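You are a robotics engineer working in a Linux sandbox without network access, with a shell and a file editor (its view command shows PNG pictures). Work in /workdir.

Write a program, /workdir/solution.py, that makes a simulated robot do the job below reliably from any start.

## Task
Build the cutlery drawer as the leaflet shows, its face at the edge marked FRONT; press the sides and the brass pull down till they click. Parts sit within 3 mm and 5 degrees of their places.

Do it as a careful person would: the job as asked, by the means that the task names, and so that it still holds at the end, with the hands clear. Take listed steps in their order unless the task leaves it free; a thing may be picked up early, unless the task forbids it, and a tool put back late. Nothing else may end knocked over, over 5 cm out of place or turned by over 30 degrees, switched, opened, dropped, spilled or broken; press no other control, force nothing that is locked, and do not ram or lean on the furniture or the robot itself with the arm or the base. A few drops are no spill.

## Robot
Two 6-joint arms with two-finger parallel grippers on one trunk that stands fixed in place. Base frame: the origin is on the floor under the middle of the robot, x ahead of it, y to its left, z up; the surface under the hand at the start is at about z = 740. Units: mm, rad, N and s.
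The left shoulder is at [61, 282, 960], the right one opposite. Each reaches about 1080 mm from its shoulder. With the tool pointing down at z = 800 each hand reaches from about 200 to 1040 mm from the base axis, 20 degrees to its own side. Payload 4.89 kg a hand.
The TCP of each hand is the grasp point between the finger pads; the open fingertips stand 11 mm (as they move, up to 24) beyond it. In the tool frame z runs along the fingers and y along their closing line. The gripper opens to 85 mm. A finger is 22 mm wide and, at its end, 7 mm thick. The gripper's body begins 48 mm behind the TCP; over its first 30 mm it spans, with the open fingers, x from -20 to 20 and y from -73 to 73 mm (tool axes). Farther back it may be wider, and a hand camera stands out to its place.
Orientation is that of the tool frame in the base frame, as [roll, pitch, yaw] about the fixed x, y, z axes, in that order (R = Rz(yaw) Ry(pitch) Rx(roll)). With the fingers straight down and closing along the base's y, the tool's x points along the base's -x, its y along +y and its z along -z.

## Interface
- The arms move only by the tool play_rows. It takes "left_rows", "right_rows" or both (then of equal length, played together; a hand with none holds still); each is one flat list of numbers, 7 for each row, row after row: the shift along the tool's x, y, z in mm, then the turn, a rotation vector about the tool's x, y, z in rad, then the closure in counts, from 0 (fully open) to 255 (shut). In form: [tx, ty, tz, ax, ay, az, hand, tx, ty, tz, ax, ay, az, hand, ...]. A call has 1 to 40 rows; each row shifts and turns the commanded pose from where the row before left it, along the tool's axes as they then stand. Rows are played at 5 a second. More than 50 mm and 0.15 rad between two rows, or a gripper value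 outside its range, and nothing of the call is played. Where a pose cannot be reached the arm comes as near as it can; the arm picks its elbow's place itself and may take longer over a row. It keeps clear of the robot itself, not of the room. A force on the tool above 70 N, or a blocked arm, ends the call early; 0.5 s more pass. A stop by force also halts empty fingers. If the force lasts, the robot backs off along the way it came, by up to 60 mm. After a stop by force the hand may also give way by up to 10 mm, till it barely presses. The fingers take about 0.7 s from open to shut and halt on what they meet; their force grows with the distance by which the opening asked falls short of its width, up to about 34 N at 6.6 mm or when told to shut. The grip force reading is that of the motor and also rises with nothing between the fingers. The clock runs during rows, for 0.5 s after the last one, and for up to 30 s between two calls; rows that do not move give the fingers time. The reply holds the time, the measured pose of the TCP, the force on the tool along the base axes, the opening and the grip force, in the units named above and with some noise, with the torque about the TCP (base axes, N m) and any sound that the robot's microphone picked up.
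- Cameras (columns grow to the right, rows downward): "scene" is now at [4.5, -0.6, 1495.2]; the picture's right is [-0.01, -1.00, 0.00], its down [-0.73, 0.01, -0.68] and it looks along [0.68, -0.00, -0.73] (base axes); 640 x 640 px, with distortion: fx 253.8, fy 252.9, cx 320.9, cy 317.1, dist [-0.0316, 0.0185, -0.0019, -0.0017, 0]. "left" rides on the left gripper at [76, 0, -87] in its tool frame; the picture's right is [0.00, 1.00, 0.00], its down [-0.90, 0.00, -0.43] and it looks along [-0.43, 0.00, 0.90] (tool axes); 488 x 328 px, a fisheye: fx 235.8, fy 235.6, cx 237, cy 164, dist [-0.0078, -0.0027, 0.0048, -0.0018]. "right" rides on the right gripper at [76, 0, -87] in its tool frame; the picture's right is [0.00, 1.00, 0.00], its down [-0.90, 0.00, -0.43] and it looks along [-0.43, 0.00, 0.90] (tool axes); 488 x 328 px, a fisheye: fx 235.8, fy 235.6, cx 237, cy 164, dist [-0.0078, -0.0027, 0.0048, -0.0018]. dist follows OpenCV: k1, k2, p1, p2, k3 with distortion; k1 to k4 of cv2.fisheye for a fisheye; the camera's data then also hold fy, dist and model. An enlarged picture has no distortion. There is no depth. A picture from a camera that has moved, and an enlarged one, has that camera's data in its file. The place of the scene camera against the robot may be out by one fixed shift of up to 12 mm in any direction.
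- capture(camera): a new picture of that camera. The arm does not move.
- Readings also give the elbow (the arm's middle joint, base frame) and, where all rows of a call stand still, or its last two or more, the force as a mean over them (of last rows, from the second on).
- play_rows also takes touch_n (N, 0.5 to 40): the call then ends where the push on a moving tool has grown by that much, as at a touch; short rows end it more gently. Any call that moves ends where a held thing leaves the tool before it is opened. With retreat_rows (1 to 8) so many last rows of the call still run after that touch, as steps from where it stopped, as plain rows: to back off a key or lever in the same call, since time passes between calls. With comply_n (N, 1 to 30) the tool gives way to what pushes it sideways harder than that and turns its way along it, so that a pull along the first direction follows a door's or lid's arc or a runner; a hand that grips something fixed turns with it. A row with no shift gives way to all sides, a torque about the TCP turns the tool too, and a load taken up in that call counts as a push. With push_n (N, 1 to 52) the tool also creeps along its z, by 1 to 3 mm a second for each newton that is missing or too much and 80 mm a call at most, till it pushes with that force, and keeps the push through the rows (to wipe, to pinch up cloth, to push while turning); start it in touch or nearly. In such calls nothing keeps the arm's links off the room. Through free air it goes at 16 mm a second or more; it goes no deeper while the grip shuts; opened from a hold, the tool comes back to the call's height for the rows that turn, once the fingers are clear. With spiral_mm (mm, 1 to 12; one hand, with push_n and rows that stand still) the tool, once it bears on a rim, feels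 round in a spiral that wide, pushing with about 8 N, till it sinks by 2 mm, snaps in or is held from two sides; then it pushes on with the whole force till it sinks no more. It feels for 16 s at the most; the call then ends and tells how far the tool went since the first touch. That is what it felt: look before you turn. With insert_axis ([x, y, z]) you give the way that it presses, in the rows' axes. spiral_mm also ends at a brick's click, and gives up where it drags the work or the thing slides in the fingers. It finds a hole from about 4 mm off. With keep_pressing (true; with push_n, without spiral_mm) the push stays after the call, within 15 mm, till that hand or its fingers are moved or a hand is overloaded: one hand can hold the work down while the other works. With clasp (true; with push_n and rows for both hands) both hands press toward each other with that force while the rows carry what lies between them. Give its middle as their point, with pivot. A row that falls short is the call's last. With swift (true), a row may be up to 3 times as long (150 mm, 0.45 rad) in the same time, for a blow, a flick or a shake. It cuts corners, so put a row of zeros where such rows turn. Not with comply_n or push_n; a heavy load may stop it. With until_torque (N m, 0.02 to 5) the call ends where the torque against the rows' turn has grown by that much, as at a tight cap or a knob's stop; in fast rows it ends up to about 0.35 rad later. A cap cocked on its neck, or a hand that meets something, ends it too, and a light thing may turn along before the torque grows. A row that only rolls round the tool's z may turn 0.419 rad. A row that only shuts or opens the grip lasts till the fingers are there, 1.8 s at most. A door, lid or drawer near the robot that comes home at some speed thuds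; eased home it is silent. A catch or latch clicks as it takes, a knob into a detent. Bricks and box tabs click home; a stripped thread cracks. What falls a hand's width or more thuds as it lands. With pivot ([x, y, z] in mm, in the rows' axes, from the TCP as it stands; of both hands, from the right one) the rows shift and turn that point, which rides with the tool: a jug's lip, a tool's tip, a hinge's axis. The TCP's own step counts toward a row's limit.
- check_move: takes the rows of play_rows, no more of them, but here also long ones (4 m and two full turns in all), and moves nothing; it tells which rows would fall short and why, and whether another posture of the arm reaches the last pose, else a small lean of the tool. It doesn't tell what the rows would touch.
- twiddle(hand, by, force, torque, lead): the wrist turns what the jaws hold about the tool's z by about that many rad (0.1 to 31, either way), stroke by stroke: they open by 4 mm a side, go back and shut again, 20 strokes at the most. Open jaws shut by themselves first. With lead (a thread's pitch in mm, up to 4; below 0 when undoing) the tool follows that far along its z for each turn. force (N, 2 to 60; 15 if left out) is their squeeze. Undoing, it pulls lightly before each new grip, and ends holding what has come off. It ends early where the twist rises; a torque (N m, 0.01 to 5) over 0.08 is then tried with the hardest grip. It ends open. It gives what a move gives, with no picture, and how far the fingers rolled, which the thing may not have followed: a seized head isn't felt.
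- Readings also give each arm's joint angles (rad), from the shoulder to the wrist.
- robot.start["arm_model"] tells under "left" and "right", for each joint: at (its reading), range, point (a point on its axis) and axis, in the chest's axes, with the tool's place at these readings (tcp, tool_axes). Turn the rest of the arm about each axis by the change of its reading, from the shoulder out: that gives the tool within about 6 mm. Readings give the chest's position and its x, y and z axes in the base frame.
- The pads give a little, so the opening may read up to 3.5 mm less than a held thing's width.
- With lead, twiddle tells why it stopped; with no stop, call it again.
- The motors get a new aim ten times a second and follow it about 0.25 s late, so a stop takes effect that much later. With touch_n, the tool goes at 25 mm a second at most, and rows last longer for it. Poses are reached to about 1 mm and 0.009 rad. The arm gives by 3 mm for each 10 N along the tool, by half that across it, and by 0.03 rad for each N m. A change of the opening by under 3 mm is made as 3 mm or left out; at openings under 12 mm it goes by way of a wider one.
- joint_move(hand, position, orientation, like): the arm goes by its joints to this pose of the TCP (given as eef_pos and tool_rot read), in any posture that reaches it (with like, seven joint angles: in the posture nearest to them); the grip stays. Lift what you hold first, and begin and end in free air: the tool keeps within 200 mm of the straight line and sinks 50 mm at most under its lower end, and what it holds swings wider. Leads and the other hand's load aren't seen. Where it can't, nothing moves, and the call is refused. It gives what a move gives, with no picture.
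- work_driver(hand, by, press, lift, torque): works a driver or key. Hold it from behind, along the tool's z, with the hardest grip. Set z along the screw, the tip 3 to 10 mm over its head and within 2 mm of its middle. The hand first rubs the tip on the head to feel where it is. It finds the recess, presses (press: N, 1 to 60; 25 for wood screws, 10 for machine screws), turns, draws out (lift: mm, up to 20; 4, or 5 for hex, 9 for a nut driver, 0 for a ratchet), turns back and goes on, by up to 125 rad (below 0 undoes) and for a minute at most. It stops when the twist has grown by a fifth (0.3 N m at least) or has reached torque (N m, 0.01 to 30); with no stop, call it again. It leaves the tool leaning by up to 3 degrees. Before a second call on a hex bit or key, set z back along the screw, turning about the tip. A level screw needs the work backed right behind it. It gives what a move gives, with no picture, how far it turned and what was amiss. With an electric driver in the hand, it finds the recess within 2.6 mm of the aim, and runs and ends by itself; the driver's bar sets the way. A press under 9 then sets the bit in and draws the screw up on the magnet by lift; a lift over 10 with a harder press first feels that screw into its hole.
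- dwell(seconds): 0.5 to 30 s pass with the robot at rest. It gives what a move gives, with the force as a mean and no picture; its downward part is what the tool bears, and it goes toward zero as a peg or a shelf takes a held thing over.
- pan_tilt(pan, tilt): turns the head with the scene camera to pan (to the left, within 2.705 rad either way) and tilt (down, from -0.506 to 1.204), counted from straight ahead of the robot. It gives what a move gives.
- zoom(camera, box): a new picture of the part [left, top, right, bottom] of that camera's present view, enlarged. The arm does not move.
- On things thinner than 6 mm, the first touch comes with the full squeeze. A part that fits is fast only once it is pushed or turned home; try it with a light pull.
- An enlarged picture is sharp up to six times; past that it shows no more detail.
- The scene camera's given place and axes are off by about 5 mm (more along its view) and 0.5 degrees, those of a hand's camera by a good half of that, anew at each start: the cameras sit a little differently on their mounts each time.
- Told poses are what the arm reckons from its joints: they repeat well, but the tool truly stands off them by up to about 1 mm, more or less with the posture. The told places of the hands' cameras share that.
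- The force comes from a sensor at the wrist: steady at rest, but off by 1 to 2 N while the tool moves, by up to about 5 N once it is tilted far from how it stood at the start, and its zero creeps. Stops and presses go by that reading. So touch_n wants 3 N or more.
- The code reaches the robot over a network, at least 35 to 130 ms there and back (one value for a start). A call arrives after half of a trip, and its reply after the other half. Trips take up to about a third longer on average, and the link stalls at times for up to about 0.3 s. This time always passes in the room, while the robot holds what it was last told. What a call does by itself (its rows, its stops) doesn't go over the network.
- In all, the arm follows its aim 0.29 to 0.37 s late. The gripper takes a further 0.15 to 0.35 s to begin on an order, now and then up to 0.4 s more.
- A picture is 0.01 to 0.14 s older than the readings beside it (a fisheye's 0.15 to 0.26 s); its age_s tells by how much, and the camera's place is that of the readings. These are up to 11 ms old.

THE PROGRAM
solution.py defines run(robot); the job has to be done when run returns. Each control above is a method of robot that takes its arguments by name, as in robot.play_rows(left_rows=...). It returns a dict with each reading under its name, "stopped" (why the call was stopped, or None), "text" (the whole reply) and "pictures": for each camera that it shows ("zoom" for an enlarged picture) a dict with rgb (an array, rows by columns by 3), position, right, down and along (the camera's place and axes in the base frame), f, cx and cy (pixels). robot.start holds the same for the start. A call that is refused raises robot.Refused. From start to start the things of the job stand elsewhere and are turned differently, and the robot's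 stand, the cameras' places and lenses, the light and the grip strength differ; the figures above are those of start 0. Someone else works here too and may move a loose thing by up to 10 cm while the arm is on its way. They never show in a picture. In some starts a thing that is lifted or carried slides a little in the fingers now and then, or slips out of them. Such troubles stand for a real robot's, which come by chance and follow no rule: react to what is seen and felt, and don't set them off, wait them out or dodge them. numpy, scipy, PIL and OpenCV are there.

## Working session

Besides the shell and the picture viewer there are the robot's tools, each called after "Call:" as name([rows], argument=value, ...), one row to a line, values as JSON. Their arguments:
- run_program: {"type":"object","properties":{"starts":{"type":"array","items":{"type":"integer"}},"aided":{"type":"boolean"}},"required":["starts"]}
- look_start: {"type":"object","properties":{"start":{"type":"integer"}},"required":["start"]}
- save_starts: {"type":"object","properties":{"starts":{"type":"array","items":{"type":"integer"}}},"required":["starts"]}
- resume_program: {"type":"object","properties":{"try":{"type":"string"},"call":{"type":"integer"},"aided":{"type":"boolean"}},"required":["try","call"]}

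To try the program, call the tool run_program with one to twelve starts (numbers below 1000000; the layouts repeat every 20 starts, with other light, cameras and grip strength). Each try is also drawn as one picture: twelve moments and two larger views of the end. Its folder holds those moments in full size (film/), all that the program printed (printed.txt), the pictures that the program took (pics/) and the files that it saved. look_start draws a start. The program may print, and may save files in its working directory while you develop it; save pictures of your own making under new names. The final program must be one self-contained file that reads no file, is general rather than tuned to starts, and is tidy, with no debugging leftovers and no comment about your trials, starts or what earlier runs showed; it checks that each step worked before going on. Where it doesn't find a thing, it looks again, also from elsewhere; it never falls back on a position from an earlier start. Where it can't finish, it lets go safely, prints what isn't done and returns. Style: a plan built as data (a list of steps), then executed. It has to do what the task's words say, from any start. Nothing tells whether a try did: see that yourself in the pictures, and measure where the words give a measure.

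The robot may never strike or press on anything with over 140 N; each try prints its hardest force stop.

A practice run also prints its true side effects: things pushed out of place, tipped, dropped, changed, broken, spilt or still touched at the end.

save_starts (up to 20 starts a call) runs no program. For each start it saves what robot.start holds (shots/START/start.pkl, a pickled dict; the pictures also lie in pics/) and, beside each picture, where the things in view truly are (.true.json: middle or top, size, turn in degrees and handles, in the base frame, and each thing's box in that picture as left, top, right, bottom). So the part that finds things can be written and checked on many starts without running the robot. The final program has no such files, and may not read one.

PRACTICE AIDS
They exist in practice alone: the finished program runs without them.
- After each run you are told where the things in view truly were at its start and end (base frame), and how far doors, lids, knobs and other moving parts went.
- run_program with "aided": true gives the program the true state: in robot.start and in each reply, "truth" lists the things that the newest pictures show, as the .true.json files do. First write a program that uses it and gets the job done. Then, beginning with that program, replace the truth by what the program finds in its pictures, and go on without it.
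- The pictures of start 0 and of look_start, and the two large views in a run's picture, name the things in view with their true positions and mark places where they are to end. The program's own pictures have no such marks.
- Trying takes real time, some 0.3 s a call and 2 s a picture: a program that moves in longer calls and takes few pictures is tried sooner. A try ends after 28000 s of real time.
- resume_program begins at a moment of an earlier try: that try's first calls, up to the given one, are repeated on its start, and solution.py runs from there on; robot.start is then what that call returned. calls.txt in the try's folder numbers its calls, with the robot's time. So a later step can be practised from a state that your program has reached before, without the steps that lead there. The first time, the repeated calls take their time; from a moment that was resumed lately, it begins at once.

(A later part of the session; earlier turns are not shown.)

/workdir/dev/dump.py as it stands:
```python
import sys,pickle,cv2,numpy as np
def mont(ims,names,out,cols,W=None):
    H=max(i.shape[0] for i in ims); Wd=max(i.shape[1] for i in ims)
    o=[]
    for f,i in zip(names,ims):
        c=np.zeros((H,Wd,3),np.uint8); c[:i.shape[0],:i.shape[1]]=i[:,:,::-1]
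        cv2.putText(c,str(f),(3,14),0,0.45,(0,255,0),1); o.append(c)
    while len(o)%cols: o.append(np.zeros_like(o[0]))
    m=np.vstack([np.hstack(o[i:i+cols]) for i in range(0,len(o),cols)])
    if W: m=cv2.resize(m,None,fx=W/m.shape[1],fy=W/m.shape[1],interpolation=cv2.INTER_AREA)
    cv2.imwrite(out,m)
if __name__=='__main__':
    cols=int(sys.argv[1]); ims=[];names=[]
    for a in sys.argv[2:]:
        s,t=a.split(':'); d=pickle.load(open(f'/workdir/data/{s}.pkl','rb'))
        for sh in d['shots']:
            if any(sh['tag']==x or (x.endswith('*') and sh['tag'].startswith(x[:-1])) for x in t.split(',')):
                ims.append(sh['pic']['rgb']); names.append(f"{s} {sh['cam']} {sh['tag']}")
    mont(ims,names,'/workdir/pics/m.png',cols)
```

```bash
cd /workdir; cat src/30_pictures.py src/40_search.py
```

```text
# ---------------------------------------------------------------------------------------------
# Pictures, and the fit of shapes to them
# ---------------------------------------------------------------------------------------------

TABLE = 740.0
TINTS = {"table": ((-0.2, 0.17), (-0.04, 0.04), (-0.7, 0.4)),
         "pine": ((0.3, 1.25), (0.035, 0.17), (-1.2, 1.2)),
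         "walnut": ((0.58, 1.5), (-0.11, 0.035), (-1.9, 0.35)),
         "brass": ((0.9, 2.2), (0.17, 0.6), (-1.6, 0.7)),
         "white": ((0.06, 0.6), (-0.06, 0.06), (0.16, 1.4))}


class Estimate:
    """A pose that is being measured: a prior, and a shift and turn about a pivot's axes whose
    expected sizes are the spread."""

    def __init__(self, prior, spread, pivot=None):
        self.prior, self.spread = prior, np.array(spread, float)
        self.pivot = shift(*prior[:3, 3]) if pivot is None else pivot
        self.change, self.pose = np.zeros(6), prior

    def adjust(self, step):
        self.change = self.change + step
        change = make_pose(self.change[:3], self.change[3:])
        self.pose = self.pivot @ change @ inverse(self.pivot) @ self.prior


class Picture:
    """A picture with its camera, whose told pose the mount corrects, and the arms' boxes."""

    def __init__(self, data, mount, arms):
        self.rgb, self.mount, self.arms = data["rgb"], mount, arms
        self.told = np.eye(4)
        self.told[:3] = np.column_stack([data[k] for k in ("right", "down", "along", "position")])
        self.focal = np.array([data["f"], data.get("fy", data["f"])])
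        self.centre = np.array([data["cx"], data["cy"]]) - 0.5
        self.fisheye = data["dist"] if data.get("model") == "fisheye" else None
        self.size = np.array(self.rgb.shape[1::-1])

    @property
    def pose(self):
        return self.told @ self.mount.pose

    @property
    def eye(self):
        return self.pose[:3, 3]

    def project(self, points):
        local = carry(inverse(self.pose), points)
        if self.fisheye is None:
            return self.centre + self.focal * local[..., :2] / np.maximum(local[..., 2:], 1.0)
        radius = np.hypot(local[..., :1], local[..., 1:2]) + 1e-9
        angle = np.arctan2(radius, local[..., 2:])
        bent = angle * np.polyval([*self.fisheye[::-1], 1], np.minimum(angle, 1.3) ** 2)
        return self.centre + self.focal * local[..., :2] * bent / radius

    def rays(self, pixels):
        flat = (pixels - self.centre) / self.focal
        depth = np.ones(flat.shape[:-1] + (1,))
        if self.fisheye is not None:
            angle = np.linalg.norm(flat, axis=-1, keepdims=True) + 1e-9
            depth = angle / np.tan(angle)
        return unit(np.concatenate([flat, depth], -1)) @ self.pose[:3, :3].T

    def shows(self, pixels, margin=4):
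        u, v = pixels[..., 0], pixels[..., 1]
        width, height = self.size - 1 - margin
        inside = (u > margin) & (u < width) & (v > margin) & (v < height)
        if self.fisheye is None:
            return inside
        return inside & (np.hypot(u - self.centre[0], v - self.centre[1]) < self.focal[0] - margin)

    def scale(self, points):
        """Pixels for each mm at these points."""
        local = carry(inverse(self.pose), points)
        distance = local[..., 2] if self.fisheye is None else np.linalg.norm(local, axis=-1)
        return self.focal[0] / np.maximum(distance, 20.0)

    @staticmethod
    def sample(image, pixels):
        """The image at rows of pixels."""
        return cv2.remap(image, pixels.astype(np.float32), None, cv2.INTER_LINEAR,
                         borderMode=cv2.BORDER_REPLICATE)

    @cached_property
    def smooth(self):
        return cv2.GaussianBlur(self.rgb.astype(np.float32), (0, 0), 0.8)

    @cached_property
    def slopes(self):
        """The structure tensor (xx, xy, yy) of the colours, and the brightness."""
        dx, dy = (cv2.Sobel(self.smooth, -1, *order, scale=1 / 8) for order in ((1, 0), (0, 1)))
        return np.dstack([(dx * dx).mean(2), (dx * dy).mean(2), (dy * dy).mean(2),
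                          self.smooth.mean(2)])

    @cached_property
    def grain(self):
        """The contrast that mere noise has in this picture."""
        xx, _, yy, brightness = cv2.split(self.slopes[::3, ::3])
        return np.percentile((np.sqrt(xx + yy) / (brightness + 40))[brightness > 50], 40)

    @cached_property
    def colours(self):
        """A mask for each colour.  The cameras' white balance varies, so a pixel's warmth,
        greenness and lightness are counted from those of the blue table."""
        red, green, blue = cv2.split(np.log(self.smooth + 6))
        tints = cv2.merge([red - blue, green - (red + blue) / 2, (red + green + blue) / 3])
        spots = np.mgrid[450:1100:10, -650:650:10, TABLE:TABLE + 1].reshape(3, -1).T
        pixels = self.project(spots)
        seen = tints[tuple(pixels[self.shows(pixels)].astype(int).T[::-1])]
        seen = seen[seen[:, 2] > 3.9] if np.any(seen[:, 2] > 3.9) else tints.reshape(-1, 3)
        table = np.median(seen[seen[:, 0] < np.percentile(seen[:, 0], 15) + 0.12], 0)
        return {colour: cv2.inRange(tints, *(np.array(bounds).T + table)) > 0
                for colour, bounds in TINTS.items()}

    @cached_property
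    def ridges(self):
        """The pixels on thin edges, the direction across each, and for each of eight directions
        the distance from every pixel to the nearest edge that runs so."""
        xx, xy, yy, brightness = np.moveaxis(cv2.GaussianBlur(self.slopes, (0, 0), 0.7), 2, 0)
        contrast = np.sqrt(np.hypot(xx - yy, 2 * xy)) / (brightness + 40)
        angle = np.arctan2(2 * xy, xx - yy) / 2
        across = np.dstack([np.cos(angle), np.sin(angle)])
        pixels = np.dstack(np.meshgrid(*map(np.arange, self.size)))
        on_edge = contrast > 0.008 + 1.6 * self.grain
        for side in (-1, 1):
            on_edge &= contrast >= self.sample(contrast, pixels + side * across)
        near = [np.abs(wrap(2 * angle - k * np.pi / 4)) < 0.75 for k in range(8)]
        distances = [cv2.distanceTransform(np.uint8(~(on_edge & n)), cv2.DIST_L2, 3) for n in near]
        return pixels[on_edge], across[on_edge], np.array(distances)

    def depths(self, boxes):
        """For every pixel, how far away the nearest of the boxes or the arms is."""
        pixels = np.dstack(np.meshgrid(*(np.arange(2, n + 2, 4) for n in self.size)))
        depths = (boxes + self.arms).depths(self.eye, self.rays(pixels).reshape(-1, 3))
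        depths = np.float32(np.minimum(depths, 1e4)).reshape(pixels.shape[:2])
        return cv2.erode(depths, np.ones((3, 3), np.uint8)).repeat(4, 0).repeat(4, 1)

    def on_level(self, pixels, heights):
        """The points at these heights that the pixels show."""
        rays = self.rays(pixels)
        return self.eye + rays * (heights - self.eye[2]) / np.minimum(rays[..., 2:], -0.05)

    def visible(self, edges, blockers):
        """The edge points that this picture should show."""
        toward = unit(self.eye - edges.points)
        widths = (edges.normals @ toward[..., None]).max((1, 2)) * self.scale(edges.points)
        end_on = np.abs((edges.tangents * toward).sum(1)) > 0.97
        edges = edges[(widths > 2.5) & ~end_on & self.shows(self.project(edges.points))]
        nearer = edges.points + 1.5 * unit(self.eye - edges.points)
        return edges[~(blockers + self.arms).hide(self.eye, nearer)]

    def match(self, edges, reach):
        """Look across each edge point, as far as the reach, for the picture's own edge.

        Gives the direction across, how far along it that edge lies in pixels, and how clear
        it is, from 0 to 1."""
        pixels = self.project(edges.points)
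        along = unit(self.project(edges.points + edges.tangents) - pixels)
        across = np.c_[-along[:, 1], along[:, 0]]
        limit = np.clip(reach * self.scale(edges.points), 1.5, 40)[:, None]
        steps = np.arange(-np.ceil(limit.max()) - 1, np.ceil(limit.max()) + 2)
        line = pixels[:, None] + steps[:, None] * across[:, None]
        xx, xy, yy, brightness = np.moveaxis(
            sum(self.sample(self.slopes, line + k * along[:, None]) for k in (-1, 0, 1)) / 3, 2, 0)
        nx, ny = across[:, :1], across[:, 1:]
        crossing = xx * nx * nx + 2 * xy * nx * ny + yy * ny * ny
        strength = np.sqrt(np.maximum(crossing - 2 * (xx + yy - crossing), 0))
        before, here, after = strength[:, :-2], strength[:, 1:-1], strength[:, 2:]
        contrast = here / (brightness[:, 1:-1] + 40)
        clarity = np.clip((contrast - self.grain) / (0.008 + self.grain), 0, 1)
        clarity *= (here >= before) & (here > after) & (np.abs(steps[1:-1]) <= limit + 0.5)
        best = (clarity * contrast ** 0.5 * np.exp(-1.5 * (steps[1:-1] / limit) ** 2)).argmax(1)
        before, here, after, clarity = (values[np.arange(len(best)), best]
                                        for values in (before, here, after, clarity))
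        fraction = 0.5 * (after - before) / np.maximum(2 * here - before - after, 1e-6)
        return across, steps[1:-1][best] + np.clip(fraction, -0.5, 0.5), clarity


@dataclass
class Sighting:
    """A shape that is to be fitted to a picture, with the boxes that may hide it."""
    picture: Picture
    shape: Shape
    estimate: Estimate
    blockers: Boxes

    def visible(self):
        """The edge points to look for, in the shape's own frame."""
        pose = self.estimate.pose
        own = self.shape.boxes.grown(-1.2).at(pose)
        return self.picture.visible(self.shape.edges.at(pose), self.blockers + own).at(inverse(pose))

    def support(self):
        """The visible edge points, and how well the picture bears out each one."""
        edges = self.visible().at(self.estimate.pose)
        if not len(edges.points):
            return edges, np.zeros(0)
        _, offsets, clarity = self.picture.match(edges, 1.0)
        allowed = np.hypot(0.8, 0.45 * self.picture.scale(edges.points))
        return edges, clarity * np.exp(-0.5 * (offsets / allowed) ** 2)

    def equations(self, edges, reach, unknowns):
        """Weighted rows and right sides of the linear system that moves edges onto edges."""
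        picture = self.picture
        edges = edges.at(self.estimate.pose)
        across, offsets, clarity = picture.match(edges, reach)
        pixels, scale = picture.project(edges.points), picture.scale(edges.points)
        slope = np.column_stack([((picture.project(edges.points + 0.1 * axis) - pixels)
                                  * across).sum(1) * 10 for axis in np.eye(3)])
        rows = np.zeros((len(offsets), 6 * len(unknowns)))
        for estimate, pivot, sign in ((self.estimate, self.estimate.pivot, 1),
                                      (picture.mount, picture.told, -1)):
            if estimate in unknowns:
                local = slope @ pivot[:3, :3]
                lever = carry(inverse(pivot), edges.points) - estimate.change[:3]
                first = 6 * unknowns.index(estimate)
                rows[:, first:first + 6] = sign * np.c_[local, np.cross(lever, local)]
        tolerance = np.hypot(0.5, 0.35 * reach * scale)
        weights = np.sqrt(clarity) / (1 + (offsets / tolerance) ** 2) / np.hypot(1.0, 0.6 * scale)
        return rows * weights[:, None], offsets * weights


def fit(sightings, unknowns, reaches=(3.0, 1.5, 0.8)):
    """Adjust the unknown estimates till the shapes' edges lie on those of the pictures.

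    Returns how far each unknown's six numbers may still be off."""
    firmness = 1 / np.concatenate([estimate.spread for estimate in unknowns]) ** 2
    for reach in reaches:
        seen = [(sighting, sighting.visible()) for sighting in sightings]
        for _ in range(3):
            matrix = np.diag(firmness)
            side = -firmness * np.concatenate([estimate.change for estimate in unknowns])
            for sighting, edges in seen:
                if len(edges.points):
                    rows, offsets = sighting.equations(edges, reach, unknowns)
                    matrix += rows.T @ rows
                    side += rows.T @ offsets
            for estimate, step in zip(unknowns, np.linalg.solve(matrix, side).reshape(-1, 6)):
                estimate.adjust(step)
    return np.sqrt(np.diag(np.linalg.inv(matrix))).reshape(-1, 6)


# ---------------------------------------------------------------------------------------------
# The search for a shape whose pose is not known
# ---------------------------------------------------------------------------------------------

RESTING = (6.0, 6.0, 0.7, 0.004, 0.004, 0.06)
LEANING = (8.0, 8.0, 10.0, 0.12, 0.12, 0.08)
LOOKALIKES = {"inner front": "back", "back": "inner front",
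              "left side": "right side", "right side": "left side"}


class Scan:
    """Rates many poses of a shape at once against one picture.  The rest is the shape's pose
    but for its place on the table and its turn about the upright."""

    def __init__(self, picture, depths, shape, rest):
        self.picture, self.depths, self.rest = picture, depths, rest
        self.random = np.random.default_rng(0)
        self.coloured = picture.colours[shape.colour]
        edges, up = shape.edges, rest[2, :3]
        open_above = ~shape.boxes.grown(-1.2).hide(2000 * up, edges.points + 1.5 * up)
        upper = ((unit(edges.normals) @ up).max(1) > 0.4) & open_above
        self.level_edges = edges[upper & (np.abs(edges.tangents @ up) < 0.2)].at(rest)
        self.probes = (edges[self.random.choice(np.flatnonzero(upper), 56)]
                       + edges[self.random.choice(np.flatnonzero(~upper), 32)])
        self.weights = np.r_[np.ones(56), np.full(32, 0.6)]

    def guesses(self, near, radius, count=3000):
        """Poses that lay one of the shape's upper edges on an edge of the right colour."""
        picture = self.picture
        pixels, across, _ = picture.ridges
        columns, rows = pixels.T
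        patches = cv2.erode(np.uint8(self.coloured), np.ones((3, 3), np.uint8))
        tops = picture.on_level(pixels, self.level_edges.points[:, 2].max())
        wanted = ((cv2.dilate(patches, np.ones((7, 7), np.uint8))[rows, columns] > 0)
                  & (np.linalg.norm(tops - picture.eye, axis=1) < self.depths[rows, columns])
                  & (np.linalg.norm(tops[:, :2] - near[:2], axis=1) < radius))
        if wanted.sum() < 20:
            return np.zeros((0, 4, 4))
        chosen = self.random.choice(np.flatnonzero(wanted), count)
        edges = self.level_edges[self.random.integers(len(self.level_edges.points), size=count)]
        along = across[chosen] @ [[0, 1], [-1, 0]] * self.random.choice((-1, 1), (count, 1))
        first = picture.on_level(pixels[chosen], edges.points[:, 2:])
        ways = picture.on_level(pixels[chosen] + along, edges.points[:, 2:]) - first
        yaws = np.arctan2(*ways.T[1::-1]) - np.arctan2(*edges.tangents.T[1::-1])
        turns = Rotation.from_rotvec(yaws[:, None] * Z).as_matrix()
        poses = np.tile(self.rest, (count, 1, 1))
        poses[:, :3, :3] = turns @ self.rest[:3, :3]
        poses[:, :2, 3] = (first - (turns @ edges.points[..., None])[..., 0])[:, :2]
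        return poses

    def rate(self, poses, tolerance):
        """How well each pose agrees with the picture's edges and colours, from 0 to 1."""
        picture, probes = self.picture, self.probes
        turns, places = poses[:, :3, :3].transpose(0, 2, 1), poses[:, None, :3, 3]
        eyes = ((picture.eye - places) @ poses[:, :3, :3])[:, 0]
        facing = ((probes.normals @ eyes.T).T > (probes.normals @ probes.points[..., None]).T).any(1)
        points = probes.points @ turns + places
        pixels = picture.project(points)
        along = picture.project(points + probes.tangents @ turns) - pixels
        inner = picture.project((probes.points - 2 * unit(probes.normals).sum(1)) @ turns + places)
        shown = picture.shows(pixels) & picture.shows(inner)
        at, inside = (tuple(np.moveaxis(np.rint(p[..., ::-1]).astype(int) * shown[..., None], 2, 0))
                      for p in (pixels, inner))
        shown &= np.linalg.norm(points - picture.eye, axis=2) < self.depths[at]
        direction = np.rint(np.arctan2(along[..., 0], -along[..., 1]) * 8 / np.pi).astype(int) % 8
        misses = picture.ridges[2][(direction, *at)] / (1 + tolerance * picture.scale(places))
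        values = np.maximum(1 - 0.7 * misses, 0.3) * (0.2 + 0.8 * self.coloured[inside])
        return (np.where(shown, values, 0.35) * facing) @ self.weights / (facing @ self.weights)

    def climb(self, poses, spread, tries=40):
        """Improve each pose by trying smaller and smaller random changes."""
        for size in (1.0, 0.6, 0.4, 0.2):
            changes = self.random.normal(size=(len(poses), tries, 6)) * size * np.array(spread)
            changes *= self.random.random(changes.shape) < 0.6
            changes[:, 0] = 0
            trials = np.repeat(poses, tries, 0)
            turns = Rotation.from_rotvec(changes[..., 3:].reshape(-1, 3)).as_matrix()
            trials[:, :3, :3] = turns @ trials[:, :3, :3]
            trials[:, :3, 3] += changes[..., :3].reshape(-1, 3)
            rates = self.rate(trials, 1 + 5 * size).reshape(-1, tries)
            poses = trials[np.arange(len(poses)) * tries + rates.argmax(1)]
        return poses, rates.max(1)


def distinct(poses, rates, count, apart):
    """The best rated poses that differ from each other."""
    marks = np.concatenate([poses[:, :3, 3], 40 * poses[:, :3, :3].reshape(-1, 9)], 1)
    rates, chosen = rates.copy(), []
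    while len(chosen) < count and rates.max(initial=0) > 0:
        chosen.append(rates.argmax())
        rates[np.linalg.norm(marks - marks[chosen[-1]], axis=1) < apart] = 0
    return poses[chosen]


def candidates(pictures, shape, rests, spread, known, near, radius, count):
    """The likeliest poses of the shape within the radius of a point."""
    found, ratings = [np.zeros((0, 4, 4))], [np.zeros(0)]
    for picture in pictures:
        depths = picture.depths(known)
        for rest in rests:
            scan = Scan(picture, depths, shape, rest)
            poses = scan.guesses(near, radius)
            if len(poses):
                poses, rates = scan.climb(distinct(poses, scan.rate(poses, 5.0), 10, 12), spread)
                found.append(poses)
                ratings.append(rates * (rates > 0.42))
    return distinct(np.concatenate(found), np.concatenate(ratings), count, 8)


@dataclass
class Finding:
    """A fitted pose.  The score tells how much of the shape the pictures bear out, the
    evidence how much its details speak for it rather than for a like one."""
    pose: np.ndarray
    score: float
    evidence: float


def judge(pictures, shape, pose, known):
    borne_out, total, evidence = 0.0, 12.0, 0.0
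    for picture in pictures:
        edges, support = Sighting(picture, shape, Estimate(pose, RESTING), known).support()
        inner = picture.project(edges.points - 2 * unit(edges.normals).sum(1))
        columns, rows = np.clip(inner.astype(int), 0, picture.size - 1).T
        weights = np.where((unit(edges.normals)[..., 2] > 0.4).any(1), 1.0, 0.35)
        borne_out += weights @ (support * (0.5 + 0.5 * picture.colours[shape.colour][rows, columns]))
        total += weights.sum()
        evidence += (weights * (support - 0.45))[edges.details].sum()
    return Finding(pose, borne_out / total, evidence)


def refine(pictures, shape, pose, spread, known, reaches=(3.0, 1.5, 0.8)):
    estimate = Estimate(pose, spread)
    fit([Sighting(picture, shape, estimate, known) for picture in pictures], [estimate], reaches)
    return judge(pictures, shape, estimate.pose, known)


def end_for_end(pose):
    """The pose turned by half a turn about whichever of its axes stands upright."""
    return pose @ HALF_TURN["xyz"[np.abs(pose[2, :3]).argmax()]]


def identify(name, poses, pictures, spread, known, rivals):
    """The best of the poses at which the pictures show this part rather than one of its rivals."""
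    shape, findings = SHAPES[name], []
    for pose in poses:
        fitted = refine(pictures, shape, pose, spread, known)
        ways = [fitted, judge(pictures, shape, end_for_end(fitted.pose), known)]
        best = max(ways, key=lambda finding: finding.evidence)
        if best is not fitted:
            best = refine(pictures, shape, best.pose, spread, known, (1.5, 0.8))
        others = [judge(pictures, SHAPES[rival], way.pose, known).evidence
                  for rival in rivals for way in ways]
        if best.evidence >= max(others, default=-np.inf) and shape.boxes.at(best.pose).gap(known) > -7:
            findings.append(best)
    return max(findings, key=lambda finding: finding.score, default=None)
```

```bash
cd /workdir; cat src/50_arm.py src/60_world.py src/90_plan.py
```

```text
# ---------------------------------------------------------------------------------------------
# The arms
# ---------------------------------------------------------------------------------------------

FULL_OPENING = 85.0
POINT_DOWN = np.diag([-1.0, 1.0, -1.0, 1.0])
CAMERA_MOUNT = shift(76, 0, -87) @ spin(Y, -0.445)
TURN_LIMIT = 2.95
LINK_WIDTHS = np.array([120.0, 115.0, 95.0, 90.0, 90.0, 85.0])


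def tip_reach(opening):
    """How far the fingertips stand beyond the TCP."""
    return 24.0 - 57.0 * (1 - np.sqrt(1 - ((opening / 2 - 6.5) / 57.0) ** 2))


@lru_cache(maxsize=None)
def gripper_boxes(opening):
    """The gripper with its camera, in the tool frame; the first four boxes are the fingers."""
    pad, tip = opening / 2, tip_reach(opening)
    knuckle = 57 + 5 * opening / FULL_OPENING, -63 - 24 * opening / FULL_OPENING
    layers = [(11, pad, pad + 7.5, tip - 38, tip),
              (11, pad + 3, pad + 13, tip - 38, tip - 10),
              (14, pad, pad + 21, tip - 45, tip - 38),
              (14, pad, pad + 31.5, tip - 57, tip - 45),
              (19, 7 + pad / 4, pad + 20, -60, tip - 50),
              (20, 0, knuckle[0] + 7, -95, -56)]
    spans = [(-x, x, side * y0, side * y1, z0, z1)
             for x, y0, y1, z0, z1 in layers for side in (-1, 1)]
    couplers = Boxes.bars([(0, side * (pad + 25.5), tip - 51) for side in (-1, 1)],
                          [(0, side * knuckle[0], knuckle[1]) for side in (-1, 1)], 13, 22)
    body = Boxes.spans(*spans, (-19, 19, -36, 36, -62, -51), (-30, 30, -42, 42, -88, -64),
                       (-40, 40, -44, 44, -200, -88), (-58, -30, -18, 18, -126, -79))
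    camera = Boxes.spans((-13, 13, -16, 16, -30, -1), (-48, -13, -7, 7, -24, -11))
    return body + couplers + camera.at(CAMERA_MOUNT)


def look_down(place, yaw=0.0):
    return shift(*place) @ spin(Z, yaw) @ POINT_DOWN


@dataclass
class Posture:
    """How an arm stands: its reach to spare, its last joint's angle and its links' ends."""
    spare: float
    turn: float
    links: np.ndarray

    @property
    def feasible(self):
        return self.spare > 0 and abs(self.turn) < TURN_LIMIT

    def boxes(self):
        return Boxes.bars(self.links[:-1], self.links[1:], LINK_WIDTHS, LINK_WIDTHS, X + 0.3 * Y)


class Arm:
    """One arm: its kinematics and its moves."""

    def __init__(self, link, side):
        self.link, self.side = link, side
        self.sign = 1.0 if side == "left" else -1.0
        model = link.readings["arm_model"][side]
        points, across = np.array(model["point"]), unit(np.array(model["axis"][1]))
        in_plane = points - np.outer((points - points[0]) @ across, across)
        tool_z = np.array(model["tool_axes"])[2]
        wrist_axis = np.array(model["axis"][5])
        wrist = points[5] + wrist_axis * ((points[6] - points[5]) @ wrist_axis)
        self.base = np.array(link.readings["chest position"]) + points[0]
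        self.upper = np.linalg.norm(in_plane[3] - in_plane[1])
        self.fore = np.linalg.norm(in_plane[4] - in_plane[3])
        self.offset = (wrist - points[0]) @ across
        self.wrist_length = abs((wrist - points[4]) @ wrist_axis)
        self.tool_length = abs((model["tcp"] - wrist) @ tool_z)
        self.aim = self.pose
        self.closure = 0

    @property
    def pose(self):
        pose = shift(*self.link.readings[f"{self.side}_eef_pos"])
        angles = self.link.readings[f"{self.side}_tool_rot"]
        pose[:3, :3] = Rotation.from_euler("xyz", angles).as_matrix()
        return pose

    @property
    def opening(self):
        return self.link.readings[f"{self.side}_gripper_width"]

    @property
    def force(self):
        return np.array(self.link.readings[f"{self.side}_force"])

    def boxes(self):
        return gripper_boxes(round(self.opening)).at(self.pose) + self.posture(self.pose).boxes()

    def posture(self, pose):
        """The elbow-up posture that gives this pose."""
        wrist = pose[:3, 3] - self.tool_length * pose[:3, 2] - self.base
        radius = max(np.hypot(*wrist[:2]), 200.0)
        azimuth = np.arctan2(wrist[1], wrist[0]) - np.arcsin(self.offset / radius)
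        ahead = np.array([np.cos(azimuth), np.sin(azimuth), 0.0])
        across = np.array([-ahead[1], ahead[0], 0.0])
        tool_ahead, tool_up = pose[:3, 2] @ ahead, pose[2, 2]
        bend = np.hypot(tool_ahead, tool_up)
        wrist_axis = (tool_ahead * Z - tool_up * ahead) / max(bend, 1e-6)
        end = wrist - self.wrist_length * wrist_axis - self.offset * across
        span = np.linalg.norm(end)
        spare = min(self.upper + self.fore - 4 - span, span - 260, 400 * (bend - 0.45))
        cosine = (span ** 2 + self.upper ** 2 - self.fore ** 2) / (2 * span * self.upper)
        rise = np.arctan2(end[2], end @ ahead) + np.arccos(np.clip(cosine, -1, 1))
        elbow = self.upper * (np.cos(rise) * ahead + np.sin(rise) * Z)
        inside = self.offset * across
        links = self.base + np.array([inside, elbow + inside, elbow, end, end + inside, wrist,
                                      wrist + 140 * pose[:3, 2]])
        turn = np.arctan2(wrist_axis @ pose[:3, 1], -wrist_axis @ pose[:3, 0])
        return Posture(spare, turn, links)

    def way(self, start, goal, step=45.0, turn_step=0.13):
        """Poses on the straight way to the goal; the wrist turns round the side it has room on."""
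        axis = np.cross(start[:3, 2], goal[:3, 2])
        swing = unit(axis) * np.arctan2(np.linalg.norm(axis), start[:3, 2] @ goal[:3, 2])
        twist = heading(inverse(make_pose(turn=swing) @ start) @ goal)
        by_joint = self.posture(goal).turn - self.posture(start).turn
        twist += 2 * np.pi * round((by_joint - twist) / (2 * np.pi))
        travel = goal[:3, 3] - start[:3, 3]
        count = int(max(1, np.ceil(np.linalg.norm(travel) / step),
                        np.ceil(np.hypot(twist, np.linalg.norm(swing)) / turn_step)))
        return [moved_to(make_pose(turn=swing * t) @ start @ spin(Z, twist * t),
                         start[:3, 3] + travel * t) for t in np.arange(1, count + 1) / count]

    def rows(self, poses):
        """The rows that lead through the poses, with the aim that each one leaves."""
        rows, aims, aim = [], [], self.aim
        for pose in poses:
            step = difference(pose, aim)
            step = np.r_[step[:3].round(1), step[3:].round(4)]
            aim = aim @ make_pose(step[:3], step[3:])
            rows.append([*map(float, step), self.closure])
            aims.append(aim)
        return rows, aims

    def play(self, poses, **options):
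        """Move through the poses; returns why the move was stopped, or None."""
        for first in range(0, len(poses), 40):
            rows, aims = self.rows(poses[first:first + 40])
            reply = self.link.call("play_rows", **{f"{self.side}_rows": sum(rows, [])}, **options)
            astray = np.abs(difference(self.pose, aims[-1]))
            lost = astray[:3].max() > 6 or astray[3:].max() > 0.04
            self.aim = self.pose if reply["stopped"] or lost or "push_n" in options else aims[-1]
            if reply["stopped"]:
                return reply["stopped"]
        return None

    def move(self, *goals, step=45.0):
        """Go through the goals on straight ways and come to rest at the last."""
        poses = [self.aim]
        for goal in goals:
            poses += self.way(poses[-1], goal, step)
        stopped = self.play(poses[1:] + poses[-1:])
        if stopped:
            raise Setback(f"the {self.side} hand was {stopped}")
        if np.linalg.norm(self.pose[:3, 3] - goals[-1][:3, 3]) > 10:
            raise Setback(f"the {self.side} hand fell short of its goal")

    def touch(self, goal, force, step=4.0):
        """Go slowly toward the goal; returns whether something was met on the way."""
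        return self.play(self.way(self.aim, goal, step), touch_n=force) is not None

    def set_opening(self, opening):
        self.closure = int(round(255 * (1 - np.clip(opening / FULL_OPENING, 0, 1))))
        self.play([self.aim])


class Link:
    """The line to the robot; it keeps the newest readings and what was heard."""

    def __init__(self, robot):
        self.robot = robot
        self.readings = dict(robot.start)
        self.clicks = 0

    def call(self, control, **arguments):
        try:
            reply = getattr(self.robot, control)(**arguments)
        except self.robot.Refused as refusal:
            raise Setback(f"{control} was refused: {refusal}") from refusal
        self.readings.update(reply)
        self.clicks += reply["text"].count("click")
        return reply


# ---------------------------------------------------------------------------------------------
# What is known of the things on the table
# ---------------------------------------------------------------------------------------------

RACK_FLOOR, RACK_HEIGHT = 10.0, 22.0


def seat(name, x, y, foot=12.0, yaw=0.0):
    """A part's pose in the bottom's frame: x to the right, y away from the edge marked FRONT."""
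    return shift(x, y, foot - 6 + SHAPES[name].half[2]) @ spin(Z, yaw)


@dataclass(eq=False)
class Part:
    """A thing with its pose, None while that isn't known, and its seat once it is built in."""
    name: str
    pose: np.ndarray = None
    seat: np.ndarray = None

    @property
    def shape(self):
        return SHAPES[self.name]

    def boxes(self):
        return self.shape.boxes.at(self.pose)


def joined(boxes):
    return sum(boxes, Boxes())


def upright(shape, pose):
    """Of the poses that leave the shape alike, the one whose z points most upward."""
    return max((pose @ turn for turn in shape.symmetries), key=lambda alike: round(alike[2, 2], 1))


def rack_slot(shape, pose):
    """The piece of rack under a part that stands in one."""
    foot = pose[2, 3] - shape.half[2] - TABLE
    if abs(pose[2, 2]) < 0.999 or abs(foot - RACK_FLOOR) > 3.5 or shape.half[1] > 10:
        return Boxes()
    length, width = min(shape.half[0] + 5, 66), shape.half[1] + 8
    slot = Boxes.spans((-length, length, -width, width, 0, RACK_HEIGHT))
    return slot.at(shift(*pose[:2, 3], TABLE) @ spin(Z, heading(pose)))


class World:
    """The parts, the leaflet, the racks and the table's extent."""

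    def __init__(self, names):
        self.bottom, self.leaflet = Part("bottom", seat=np.eye(4)), Part("leaflet")
        self.parts = [self.bottom] + [Part(name) for name in names]
        self.racks = Boxes()
        self.table = np.array([[400.0, -650.0], [1300.0, 650.0]])

    @property
    def built(self):
        return [part for part in self.parts if part.seat is not None]

    @property
    def loose(self):
        return [part for part in self.parts if part.seat is None and part.pose is not None]

    def solids(self, without=()):
        """The boxes of the parts and the leaflet."""
        boxes = joined(part.boxes() for part in self.parts
                       if part.pose is not None and part not in without)
        if self.leaflet.pose is None or self.leaflet in without:
            return boxes
        foot = self.leaflet.pose @ shift(z=-self.leaflet.shape.half[2])
        prop = Boxes.spans((-210, 210, 60, 190, 0, 110)).at(
            shift(*foot[:3, 3]) @ spin(Z, heading(foot)))
        return boxes + self.leaflet.boxes().grown(6) + prop

    def obstacles(self, without=()):
        return self.solids(without) + self.racks

    def racked(self, part):
        slot = rack_slot(part.shape, part.pose)
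        return len(slot) > 0 and slot.grown(-6).gap(self.racks) < 0

    def on_table(self, boxes, margin):
        corners = boxes.corners()[..., :2]
        return np.all((corners > self.table[0] + margin) & (corners < self.table[1] - margin))

    def set_drawer(self, pose):
        for part in self.built:
            part.pose = pose @ part.seat

    def drawer(self):
        """The bottom and what is built on it, as one shape."""
        shape = copy.copy(self.bottom.shape)
        for part in self.built[1:]:
            shape.boxes += part.shape.boxes.at(part.seat)
            shape.edges += part.shape.edges.at(part.seat)[::2]
        return shape

    def imagined(self):
        """A copy to try plans in."""
        other = copy.copy(self)
        other.parts = [copy.copy(part) for part in self.parts]
        other.bottom = other.parts[0]
        return other


# ---------------------------------------------------------------------------------------------
# The plan
# ---------------------------------------------------------------------------------------------

@dataclass(eq=False)
class Step:
    """A part and its seat.  It is lowered with the lead, in the bottom's axes, to keep it off
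    its neighbours; a part with a catch stops that far above its seat till it is pressed."""
    part: str
    seat: np.ndarray
    lead: tuple = (0.0, 0.0)
    catch: float = 0.0


ACROSS = np.pi / 2
PLAN = [
    Step("left side", seat("left side", -123, 0, yaw=ACROSS), catch=9.0),
    Step("right side", seat("right side", 123, 0, yaw=ACROSS), catch=9.0),
    Step("inner front", seat("inner front", 0, -123)),
    Step("back", seat("back", 0, 123)),
    Step("cross divider", seat("cross divider", 0, 58)),
    *(Step("long divider", seat("long divider", x, -32.5, yaw=ACROSS)) for x in LONG_SLOTS),
    *(Step("short divider", seat("short divider", x, 90.5, yaw=ACROSS)) for x in SHORT_SLOTS),
    Step("face", seat("face", 0, -145.2, foot=3), lead=(0, -1.0)),
    Step("pull", seat("pull", 0, -153.4, foot=82), catch=13.0),
    Step("till", seat("till", 0, 88.5, foot=57), lead=(0, -1.0)),
]
```

```bash
cd /workdir; cat src/70_planning.py; cat dev/common.py dev/build.sh dev/collect.py
```

```text
# ---------------------------------------------------------------------------------------------
# Planning of grasps, ways and places
# ---------------------------------------------------------------------------------------------

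WIDEST_GRASP = 70.0
GRASP_DEPTHS = (32.0, 24.0, 17.0, 13.5)
GRASP_TILTS = (0.0, -0.17, 0.17, -0.35, 0.35, -0.52, 0.52, -0.7, 0.7)
GRASP_OFFSETS = (0.0, -20.0, 20.0, -40.0, 40.0, -70.0, 70.0)
TRAVEL_MARGIN = 20.0


@dataclass
class Grasp:
    """The tool's pose in the part's frame, the width held and the opening to come with."""
    tool: np.ndarray
    width: float
    opening: int
    cost: float


@lru_cache(maxsize=None)
def grasps(name, axis, sign):
    """The grasps that come at the shape along one of its axes, the firmest first."""
    shape, found = SHAPES[name], []
    inward = sign * np.eye(3)[axis]
    for centre, half in zip(shape.holds.centres, shape.holds.halves):
        deepest = 2 * half[axis] - 2
        depths = sorted({min(depth, deepest) for depth in GRASP_DEPTHS})
        for closing, flip in itertools.product({0, 1, 2} - {axis}, (1, -1)):
            width, across = 2 * half[closing], flip * np.eye(3)[closing]
            along = np.cross(across, inward)
            frame = np.eye(4)
            frame[:3] = np.column_stack([along, across, inward, centre - half[axis] * inward])
            for depth, tilt, offset in itertools.product(depths, GRASP_TILTS, GRASP_OFFSETS):
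                if width > WIDEST_GRASP or abs(offset) > max(abs(half @ along) - 25, 0):
                    continue
                tip = shift(offset + depth / 2 * np.tan(tilt), 0, depth - 11 * abs(np.sin(tilt)))
                tool = frame @ tip @ spin(Y, tilt) @ shift(z=-tip_reach(width))
                cost = (6 * abs(tilt) + abs(offset) / 14 + (depths[-1] - depth) / 7
                        + abs(centre @ across) / 20)
                found.append(Grasp(tool, width, int(width + (18 if width > 15 else 14)), cost))
                found.append(Grasp(tool, width, int(width + 8), cost + 1.5))
    return sorted(found, key=lambda grasp: grasp.cost)


def grasps_from_above(part):
    axis = int(np.abs(part.pose[2, :3]).argmax())
    return grasps(part.name, axis, -np.sign(part.pose[2, axis]))


def raised(pose, height):
    return shift(z=height) @ pose


def clearance(boxes, obstacles, table_allowance=0.0):
    return min(boxes.gap(obstacles), boxes.lowest() - TABLE + table_allowance)


def free_height(boxes, obstacles, margin):
    """How far the boxes have to rise to be clear of the obstacles."""
    return next((height for height in np.arange(margin, 200.0, 2.0)
                 if boxes.at(shift(z=height)).gap(obstacles) >= margin), 200.0)


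def can_grasp(arm, grasp, part_pose, lift):
    """Whether the arm reaches the part with this grasp, and still does with the part lifted."""
    tool = part_pose @ grasp.tool
    postures = (arm.posture(pose) for pose in (tool, raised(tool, lift), tool @ shift(z=-60)))
    return tool[2, 2] < -0.7 and all(posture.feasible and posture.spare > 4
                                     and abs(posture.turn) < TURN_LIMIT - 0.1 for posture in postures)


def room_to_grasp(grasp, part, part_pose, obstacles):
    """The least gap that the open gripper leaves on its way to and from the part."""
    tool, own = part_pose @ grasp.tool, part.shape.boxes.at(part_pose)
    gripper = gripper_boxes(grasp.opening)
    if gripper.at(tool).gap(own) < 1 or gripper_boxes(round(grasp.width)).at(tool).lowest() < TABLE + 1:
        return -1.0
    return min(gripper.at(tool @ shift(z=-back)).gap(obstacles) for back in (0, 20, 45))


@dataclass
class Transfer:
    """Which arm takes a part, how, and the pose at which it lets go of it."""
    arm: Arm
    grasp: Grasp
    goal: np.ndarray
    cost: float


def plan_transfer(arms, world, part, goal):
    """The best way to take the part to the goal, or to a pose that is alike; None if there is none."""
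    goals = [goal @ turn for turn in part.shape.symmetries]
    obstacles = world.obstacles(without=[part])
    lift = free_height(part.boxes(), obstacles, 6.0) + 8
    hover = free_height(part.shape.boxes.at(goal), obstacles, 6.0) + 12
    best = None
    for grasp in grasps_from_above(part):
        if best and grasp.cost > best.cost:
            break
        tool = part.pose @ grasp.tool
        reaching = [(arm, goal) for arm in arms if can_grasp(arm, grasp, part.pose, lift)
                    for goal in goals if can_grasp(arm, grasp, goal, hover)]
        room = room_to_grasp(grasp, part, part.pose, obstacles) if reaching else -1.0
        for arm, goal in reaching if room > 1.5 else ():
            least = min(room, room_to_grasp(grasp, part, goal, obstacles))
            first, last = arm.posture(tool), arm.posture(raised(goal @ grasp.tool, hover))
            cost = (grasp.cost + max(0, 6 - least) / 2 + 0.15 * abs(last.turn - first.turn)
                    + max(0, 30 - min(first.spare, last.spare)) / 25)
            if least > 1.0 and (best is None or cost < best.cost):
                best = Transfer(arm, grasp, goal, cost)
    return best


def finished_drawer(steps):
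    return SHAPES["bottom"].boxes + joined(SHAPES[step.part].boxes.at(step.seat) for step in steps)


def reach_to_spare(arm, name, pose, lift):
    """The arm's spare reach with the tool pointing down at the part's top, lifted."""
    return arm.posture(look_down(pose[:3, 3] + (SHAPES[name].half[2] + lift) * Z)).spare


def swept(boxes, start, goal):
    """The boxes at several points of a straight push from the start to the goal."""
    return joined(boxes.at(moved_to(start, place))
                  for place in np.linspace(start[:3, 3], goal[:3, 3], 5))


def in_the_way(world, site, steps):
    """The loose parts that would hinder the bottom's way to the site or the work there."""
    path = swept(world.bottom.shape.boxes, world.bottom.pose, site)
    drawer = finished_drawer(steps).at(site)
    return [part for part in world.loose if not world.racked(part)
            and (part.boxes().gap(path) < 12 or part.boxes().gap(drawer, 80) < 50)]


def rehearse(arms, world, site, steps):
    """The cost of all transfers with the bottom at the site."""
    world, total = world.imagined(), 0.0
    for part in in_the_way(world, site, steps):
        part.pose, total = None, total + 3
    world.set_drawer(site)
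    for step in steps:
        parts = [part for part in world.parts if part.name == step.part and part.seat is None]
        if parts[0].pose is not None:
            transfer = plan_transfer(arms, world, parts[0], site @ step.seat)
            total += transfer.cost if transfer else 40 if world.racked(parts[0]) else 10
        parts[0].pose, parts[0].seat = site @ step.seat, step.seat
    return total


def plan_site(arms, world, steps):
    """Where on the table the arms can best build the drawer."""
    start, finished = world.bottom.pose, finished_drawer(steps)
    fixed = world.obstacles(without=[world.bottom] + [p for p in world.loose if not world.racked(p)])
    room = min(world.bottom.boxes().gap(fixed) - 2, 10)
    fetchers = {part.name: [arm for arm in arms if reach_to_spare(arm, part.name, part.pose, 0) > 0]
                for part in world.loose if world.racked(part)}
    options = []
    for dx, dy in itertools.product(range(0, -300, -15), range(-120, 121, 20)):
        site = shift(dx, dy) @ start
        if (dx or dy) and not (world.on_table(world.bottom.shape.boxes.at(site), 10)
                               and swept(world.bottom.shape.boxes, start, site).gap(fixed) > room):
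            continue
        spares = [max(reach_to_spare(arm, step.part, site @ step.seat, 85)
                      for arm in fetchers.get(step.part) or arms) for step in steps]
        cost = (np.maximum(25 - np.array(spares), 0).sum() / 25 + np.hypot(dx, dy) / 100
                + 2 * bool(dx or dy) + max(0, 40 - finished.at(site).gap(fixed)) / 8)
        options.append((cost + 2 * len(in_the_way(world, site, steps)), cost, site))
    options.sort(key=lambda option: option[0])
    best = None
    for _, cost, site in options[:40:2]:
        if best and best[0] < 40 and cost > best[2] + 2:
            break
        total = rehearse(arms, world, site, steps)
        if best is None or total + cost < best[0] + best[2]:
            best = total, site, cost
        if best[0] < 15:
            break
    return best[1]


def plan_parking(arms, world, part, keep_clear, onward):
    """A transfer that sets the part down, as it stands, at a free spot.  The onward test tells
    whether a pose is a good one to go on from."""
    obstacles = world.obstacles(without=[part]) + keep_clear
    axes = np.rint(spin(Z, -heading(part.pose)) @ part.pose)
    level = spin(Z, heading(part.pose)) @ moved_to(axes, (0, 0, 0))
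    level = shift(z=TABLE - part.shape.boxes.at(level).lowest()) @ level
    spots = [(np.hypot(x - part.pose[0, 3], y - part.pose[1, 3]) + 30 * abs(turn)
              + 2 * max(0, min(np.hypot(x - arm.base[0], y - arm.base[1]) for arm in arms) - 750),
              x, y, turn)
             for x, y, turn in itertools.product(range(440, 960, 25), range(-700, 701, 35),
                                                 np.arange(-3, 5) * np.pi / 4)]
    for margin in (65.0, 40.0, 25.0):
        tried = 0
        for _, x, y, turn in sorted(spots):
            pose = shift(x, y) @ spin(Z, turn) @ level
            boxes = part.shape.hull.at(pose)
            if not world.on_table(boxes, 25) or boxes.gap(obstacles, margin + 1) < margin:
                continue
            transfer = plan_transfer(arms, world, part, pose)
            if transfer and onward(transfer.goal):
                return transfer
            tried += 1
            if tried > 60:
                break
    return None


def within_reach(arm, pose):
    """The pose, drawn toward the arm's base till the arm reaches it."""
    inward = unit((arm.base - pose[:3, 3]) * (1, 1, 0))
    for distance in range(0, 400, 10):
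        nearer = shift(*(distance * inward)) @ pose
        if arm.posture(nearer).spare > 8:
            return nearer
    return pose


def plan_route(arm, start, goal, moving, obstacles):
    """Poses to go through to the goal, low but clear of the obstacles.  The moving boxes are
    those of the gripper and its load, in the tool frame."""
    ends = [clearance(moving.at(pose), obstacles) for pose in (start, goal)]

    def passable(corners):
        poses = [start]
        for corner in corners:
            poses += arm.way(poses[-1], corner, 25.0, 0.12)
        postures = [arm.posture(pose) for pose in poses]
        if not all(posture.spare > -3 and abs(posture.turn) < TURN_LIMIT + 0.05 for posture in postures[1:]):
            return False
        for pose in poses[1:-1]:
            away = [np.linalg.norm(pose[:3, 3] - end[:3, 3]) for end in (start, goal)]
            wanted = min(TRAVEL_MARGIN, *(max(end, 0) - 1 + max(0, far - 60) / 4 for end, far in zip(ends, away)))
            if clearance(moving.at(pose), obstacles) < wanted:
                return False
        return True

    if passable([goal]):
        return [goal]
    for height in np.arange(min(start[2, 3], goal[2, 3]), 1150, 12.0):
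        above = [within_reach(arm, raised(pose, max(0, height - pose[2, 3]))) for pose in (start, goal)]
        middle = arm.way(*above)
        middle = middle[len(middle) // 2]
        inward = unit((arm.base - middle[:3, 3]) * (1, 1, 0))
        for corners in (above, [above[0], shift(*(100 * inward)) @ middle, above[1]]):
            if passable([*corners, goal]):
                return [*corners, goal]
    raise Setback(f"the {arm.side} hand has no clear way")


import sys,pickle,glob,time,cv2,numpy as np
sys.path.insert(0,'/workdir/dev')
for f in sorted(glob.glob('/workdir/src/[0-9]*.py')): exec(compile(open(f).read(),f,'exec'))
from dump import mont
NAMES={'drawer bottom':'bottom','drawer back':'back','drawer face':'face','top till':'till','left drawer side':'left side','right drawer side':'right side','edge pull':'pull'}
def true_parts(truth):
    out=[]
    for t in truth:
        n=NAMES.get(t['name'],t['name'])
        if n not in SHAPES: continue
        P=shift(*t['centre'])@spin(Z,np.radians(t['yaw']))
        if 'side' in n: P=P@spin(Z,np.pi/2)@shift(z=4.5)
        if n=='face': P=P@shift(y=-11.5,z=0.5)
        if n.endswith('divider'): P[2,3]=round(P[2,3]-0.5)+0.5 if abs(P[2,3]-746)>1 else P[2,3]
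        if n.endswith('divider') and abs(t['foot_top_z'][1]-t['foot_top_z'][0]-45)<0.6: P[2,3]=t['foot_top_z'][0]+22.5
        if n=='cross divider' and t.get('tilt',0)>60: P=P@spin(X,np.pi/2)
        out.append((n,P,t))
    return out
def load(s): return pickle.load(open(f'/workdir/data/{s}.pkl','rb'))
def draw(sightings,up=1,img=None):
    pic=sightings[0].picture
    im=cv2.resize(np.ascontiguousarray(pic.rgb),None,fx=up,fy=up,interpolation=cv2.INTER_CUBIC) if img is None else img
    for s in sightings:
        e,sup=s.support()
        for p,v in zip(s.picture.project(e.points),sup):
            cv2.circle(im,tuple(np.round(((p+0.5)*up-0.5)*16).astype(int)),12,(int(255*(1-v)),int(255*v),0),-1,cv2.LINE_AA,4)
    return im
def sumboxes(l):
    o=Boxes()
    for b in l: o=o+b
    return o
def pics_of(d,mounts):
    out=[]
    for sh in d['shots']:
        g=sumboxes([gripper_boxes(85).grown(1).at(sh['tools'][h]) for h in HANDS])
        p=Picture(sh['pic'],mounts[sh['cam']],g); p.tag=sh['tag']; p.cam=sh['cam']; out.append(p)
    return out
def new_mounts():
    m={h:Estimate(np.eye(4),[1.8,1.8,4.5,.004,.004,.004]) for h in HANDS}
    m['scene']=Estimate(np.eye(4),[10,10,12,.01,.01,.01]); return m
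def calibrated(s):
    d=load(s); m=new_mounts(); pics=pics_of(d,m); parts=true_parts(d['truth'])
    B=[P for n,P,t in parts if n=='bottom'][0]
    others=sumboxes([SHAPES[n].boxes.grown(3).at(P) for n,P,t in parts if n!='bottom'])
    e=Estimate(B,[10,10,0.3,.001,.001,.05])
    S=[Sighting(p,SHAPES['bottom'],e,others) for p in pics if p.tag.startswith('bottom')]
    fit(S,[e,m['left'],m['right']],(8,4,2,1))
    S=[Sighting(p,SHAPES['bottom'],e,others) for p in pics if p.tag.startswith('tile')]
    fit(S,[m['scene']],(30,15,8,4,2,1))
    parts=[(n,e.pose if n=='bottom' else P,t) for n,P,t in parts]
    return d,m,pics,parts
K6=np.array([1,1,1,1e3,1e3,1e3])
np.set_printoptions(precision=2,suppress=True,linewidth=200)
class FakeLink:
    def __init__(s,start): s.readings=dict(start)
def true_world(s):
    d=load(s); link=FakeLink(d['start']); arms=[Arm(link,h) for h in HANDS]
    w=World([st.part for st in PLAN])
    for n,P,t in true_parts(d['truth']):
        p=[p for p in w.parts if p.name==n and p.pose is None][0]; p.pose=P
    X0,Y0=[p.pose[:2,3]-(0,220) for p in w.parts if p.name=='right side'][0]
    w.leaflet.pose=shift(X0+192,Y0+55,TABLE+3)@spin(Z,-np.pi/2)@spin(X,-0.5)@shift(z=148.5)
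    w.racks=Boxes.spans((X0-66,X0+66,Y0+205,Y0+431,740,762),(X0-150,X0+24,Y0-366,Y0-234,740,762))
    w.table=np.array([[X0-275,Y0-650],[X0+450,Y0+650]])
    return d,arms,w
#!/bin/bash
# usage: build.sh [extra files appended]
cd /workdir; cat src/[0-9]*.py "$@" > solution.py; python3 -m py_compile solution.py
import pickle
def run(robot):
    link = Link(robot)
    arms = {s: Arm(link, s) for s in HANDS}
    truth = robot.start["truth"]
    data = dict(truth=truth, shots=[], start={k: v for k, v in robot.start.items() if k != "pictures"})
    def keep(reply, cam, tag):
        p = list(reply["pictures"].values())[0]
        data["shots"].append(dict(tag=tag, cam=cam, pic=p, tools={s: arms[s].pose for s in HANDS}, truth=reply.get("truth")))
    def T(name):
        return [np.array(t["centre"]) for t in truth if t["name"] == name]
    def both(goals):
        ways = {s: arms[s].way(arms[s].aim, g) for s, g in goals.items()}
        n = max(len(w) for w in ways.values()) + 1
        args = {}
        for s, w in ways.items():
            rows, aims = arms[s].rows(w + [w[-1]] * (n - len(w)))
            args[s + "_rows"] = sum(rows, []); arms[s].aim = aims[-1]
        r = link.call("play_rows", **args)
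        if r["stopped"]: print(r["stopped"])
    park = {s: look_down((420, arms[s].sign * 680, 1030)) for s in HANDS}
    both(park)
    r = link.call("capture", camera="scene"); keep(r, "scene", "scene")
    p = r["pictures"]["scene"]
    for y in (-400, 0, 400):
        q = np.array([830, y, 760]) - p["position"]
        u = p["cx"] + p["f"] * (q @ p["right"]) / (q @ p["along"]); v = p["cy"] + p["f"] * (q @ p["down"]) / (q @ p["along"])
        h = 0.25 * p["f"]
        keep(link.call("zoom", camera="scene", box=[int(u - h), int(v - h), int(u + h), int(v + h)]), "scene", f"tile{y}")
    def view(side, target, dist, yaw, tilt, tag, zoom=0):
        arm = arms[side]
        for extra in np.arange(0, 0.7, 0.05):
            az = np.arctan2(*(target - arm.base)[1::-1])
            pose = spin([-np.sin(az), np.cos(az), 0], -(tilt + extra)) @ look_down((0, 0, 0), yaw)
            pose[:3, 3] = target - pose[:3, :3] @ (np.array([76, 0, -87]) + dist * np.array([-0.431, 0, 0.902]))
            pose[2, 3] = max(pose[2, 3], 885)
            if arm.posture(pose).feasible and arm.posture(pose).spare > 10: break
        else:
            return
        high = moved_to(arm.aim, [*arm.aim[:2, 3], max(arm.aim[2, 3], 930)])
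        try:
            arm.move(*([high] if arm.posture(high).feasible else []), pose)
        except Setback as e:
            print(tag, e); return
        keep(link.call("capture", camera=side), side, tag)
        if zoom:
            keep(link.call("zoom", camera=side, box=[237 - zoom, 164 - zoom, 237 + zoom, 164 + zoom]), side, tag + "_z")
    B = T("drawer bottom")[0]
    loose = {n: T(n)[0] for n in ("edge pull", "top till", "cross divider", "drawer face") if T(n)}
    for side in HANDS:
        mine = [(n, c) for n, c in loose.items() if (c[1] > -40) == (side == "left")]
        if side == "left":
            view(side, T("left drawer side")[0], 260, 0, 0.1, "sides")
            view(side, T("long divider")[1], 230, 0, 0.0, "dividers", 110)
        else:
            view(side, T("drawer back")[0], 260, 0, 0.1, "boards")
            view(side, T("drawer back")[0], 240, 1.4, 0.0, "boards2", 140)
        for n, c in mine:
            view(side, c, 250, 0, 0.0, n, 45 if n == "edge pull" else 0)
        view(side, B, 330, 0, 0.0, "bottom0")
        view(side, B, 300, -arms[side].sign * 1.2, 0.0, "bottom1")
        view(side, B, 300, arms[side].sign * 0.6, 0.0, "bottom2")
        arms[side].move(look_down((550, arms[side].sign * 450, 1000)))
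    pickle.dump(data, open("data.pkl", "wb"))
```

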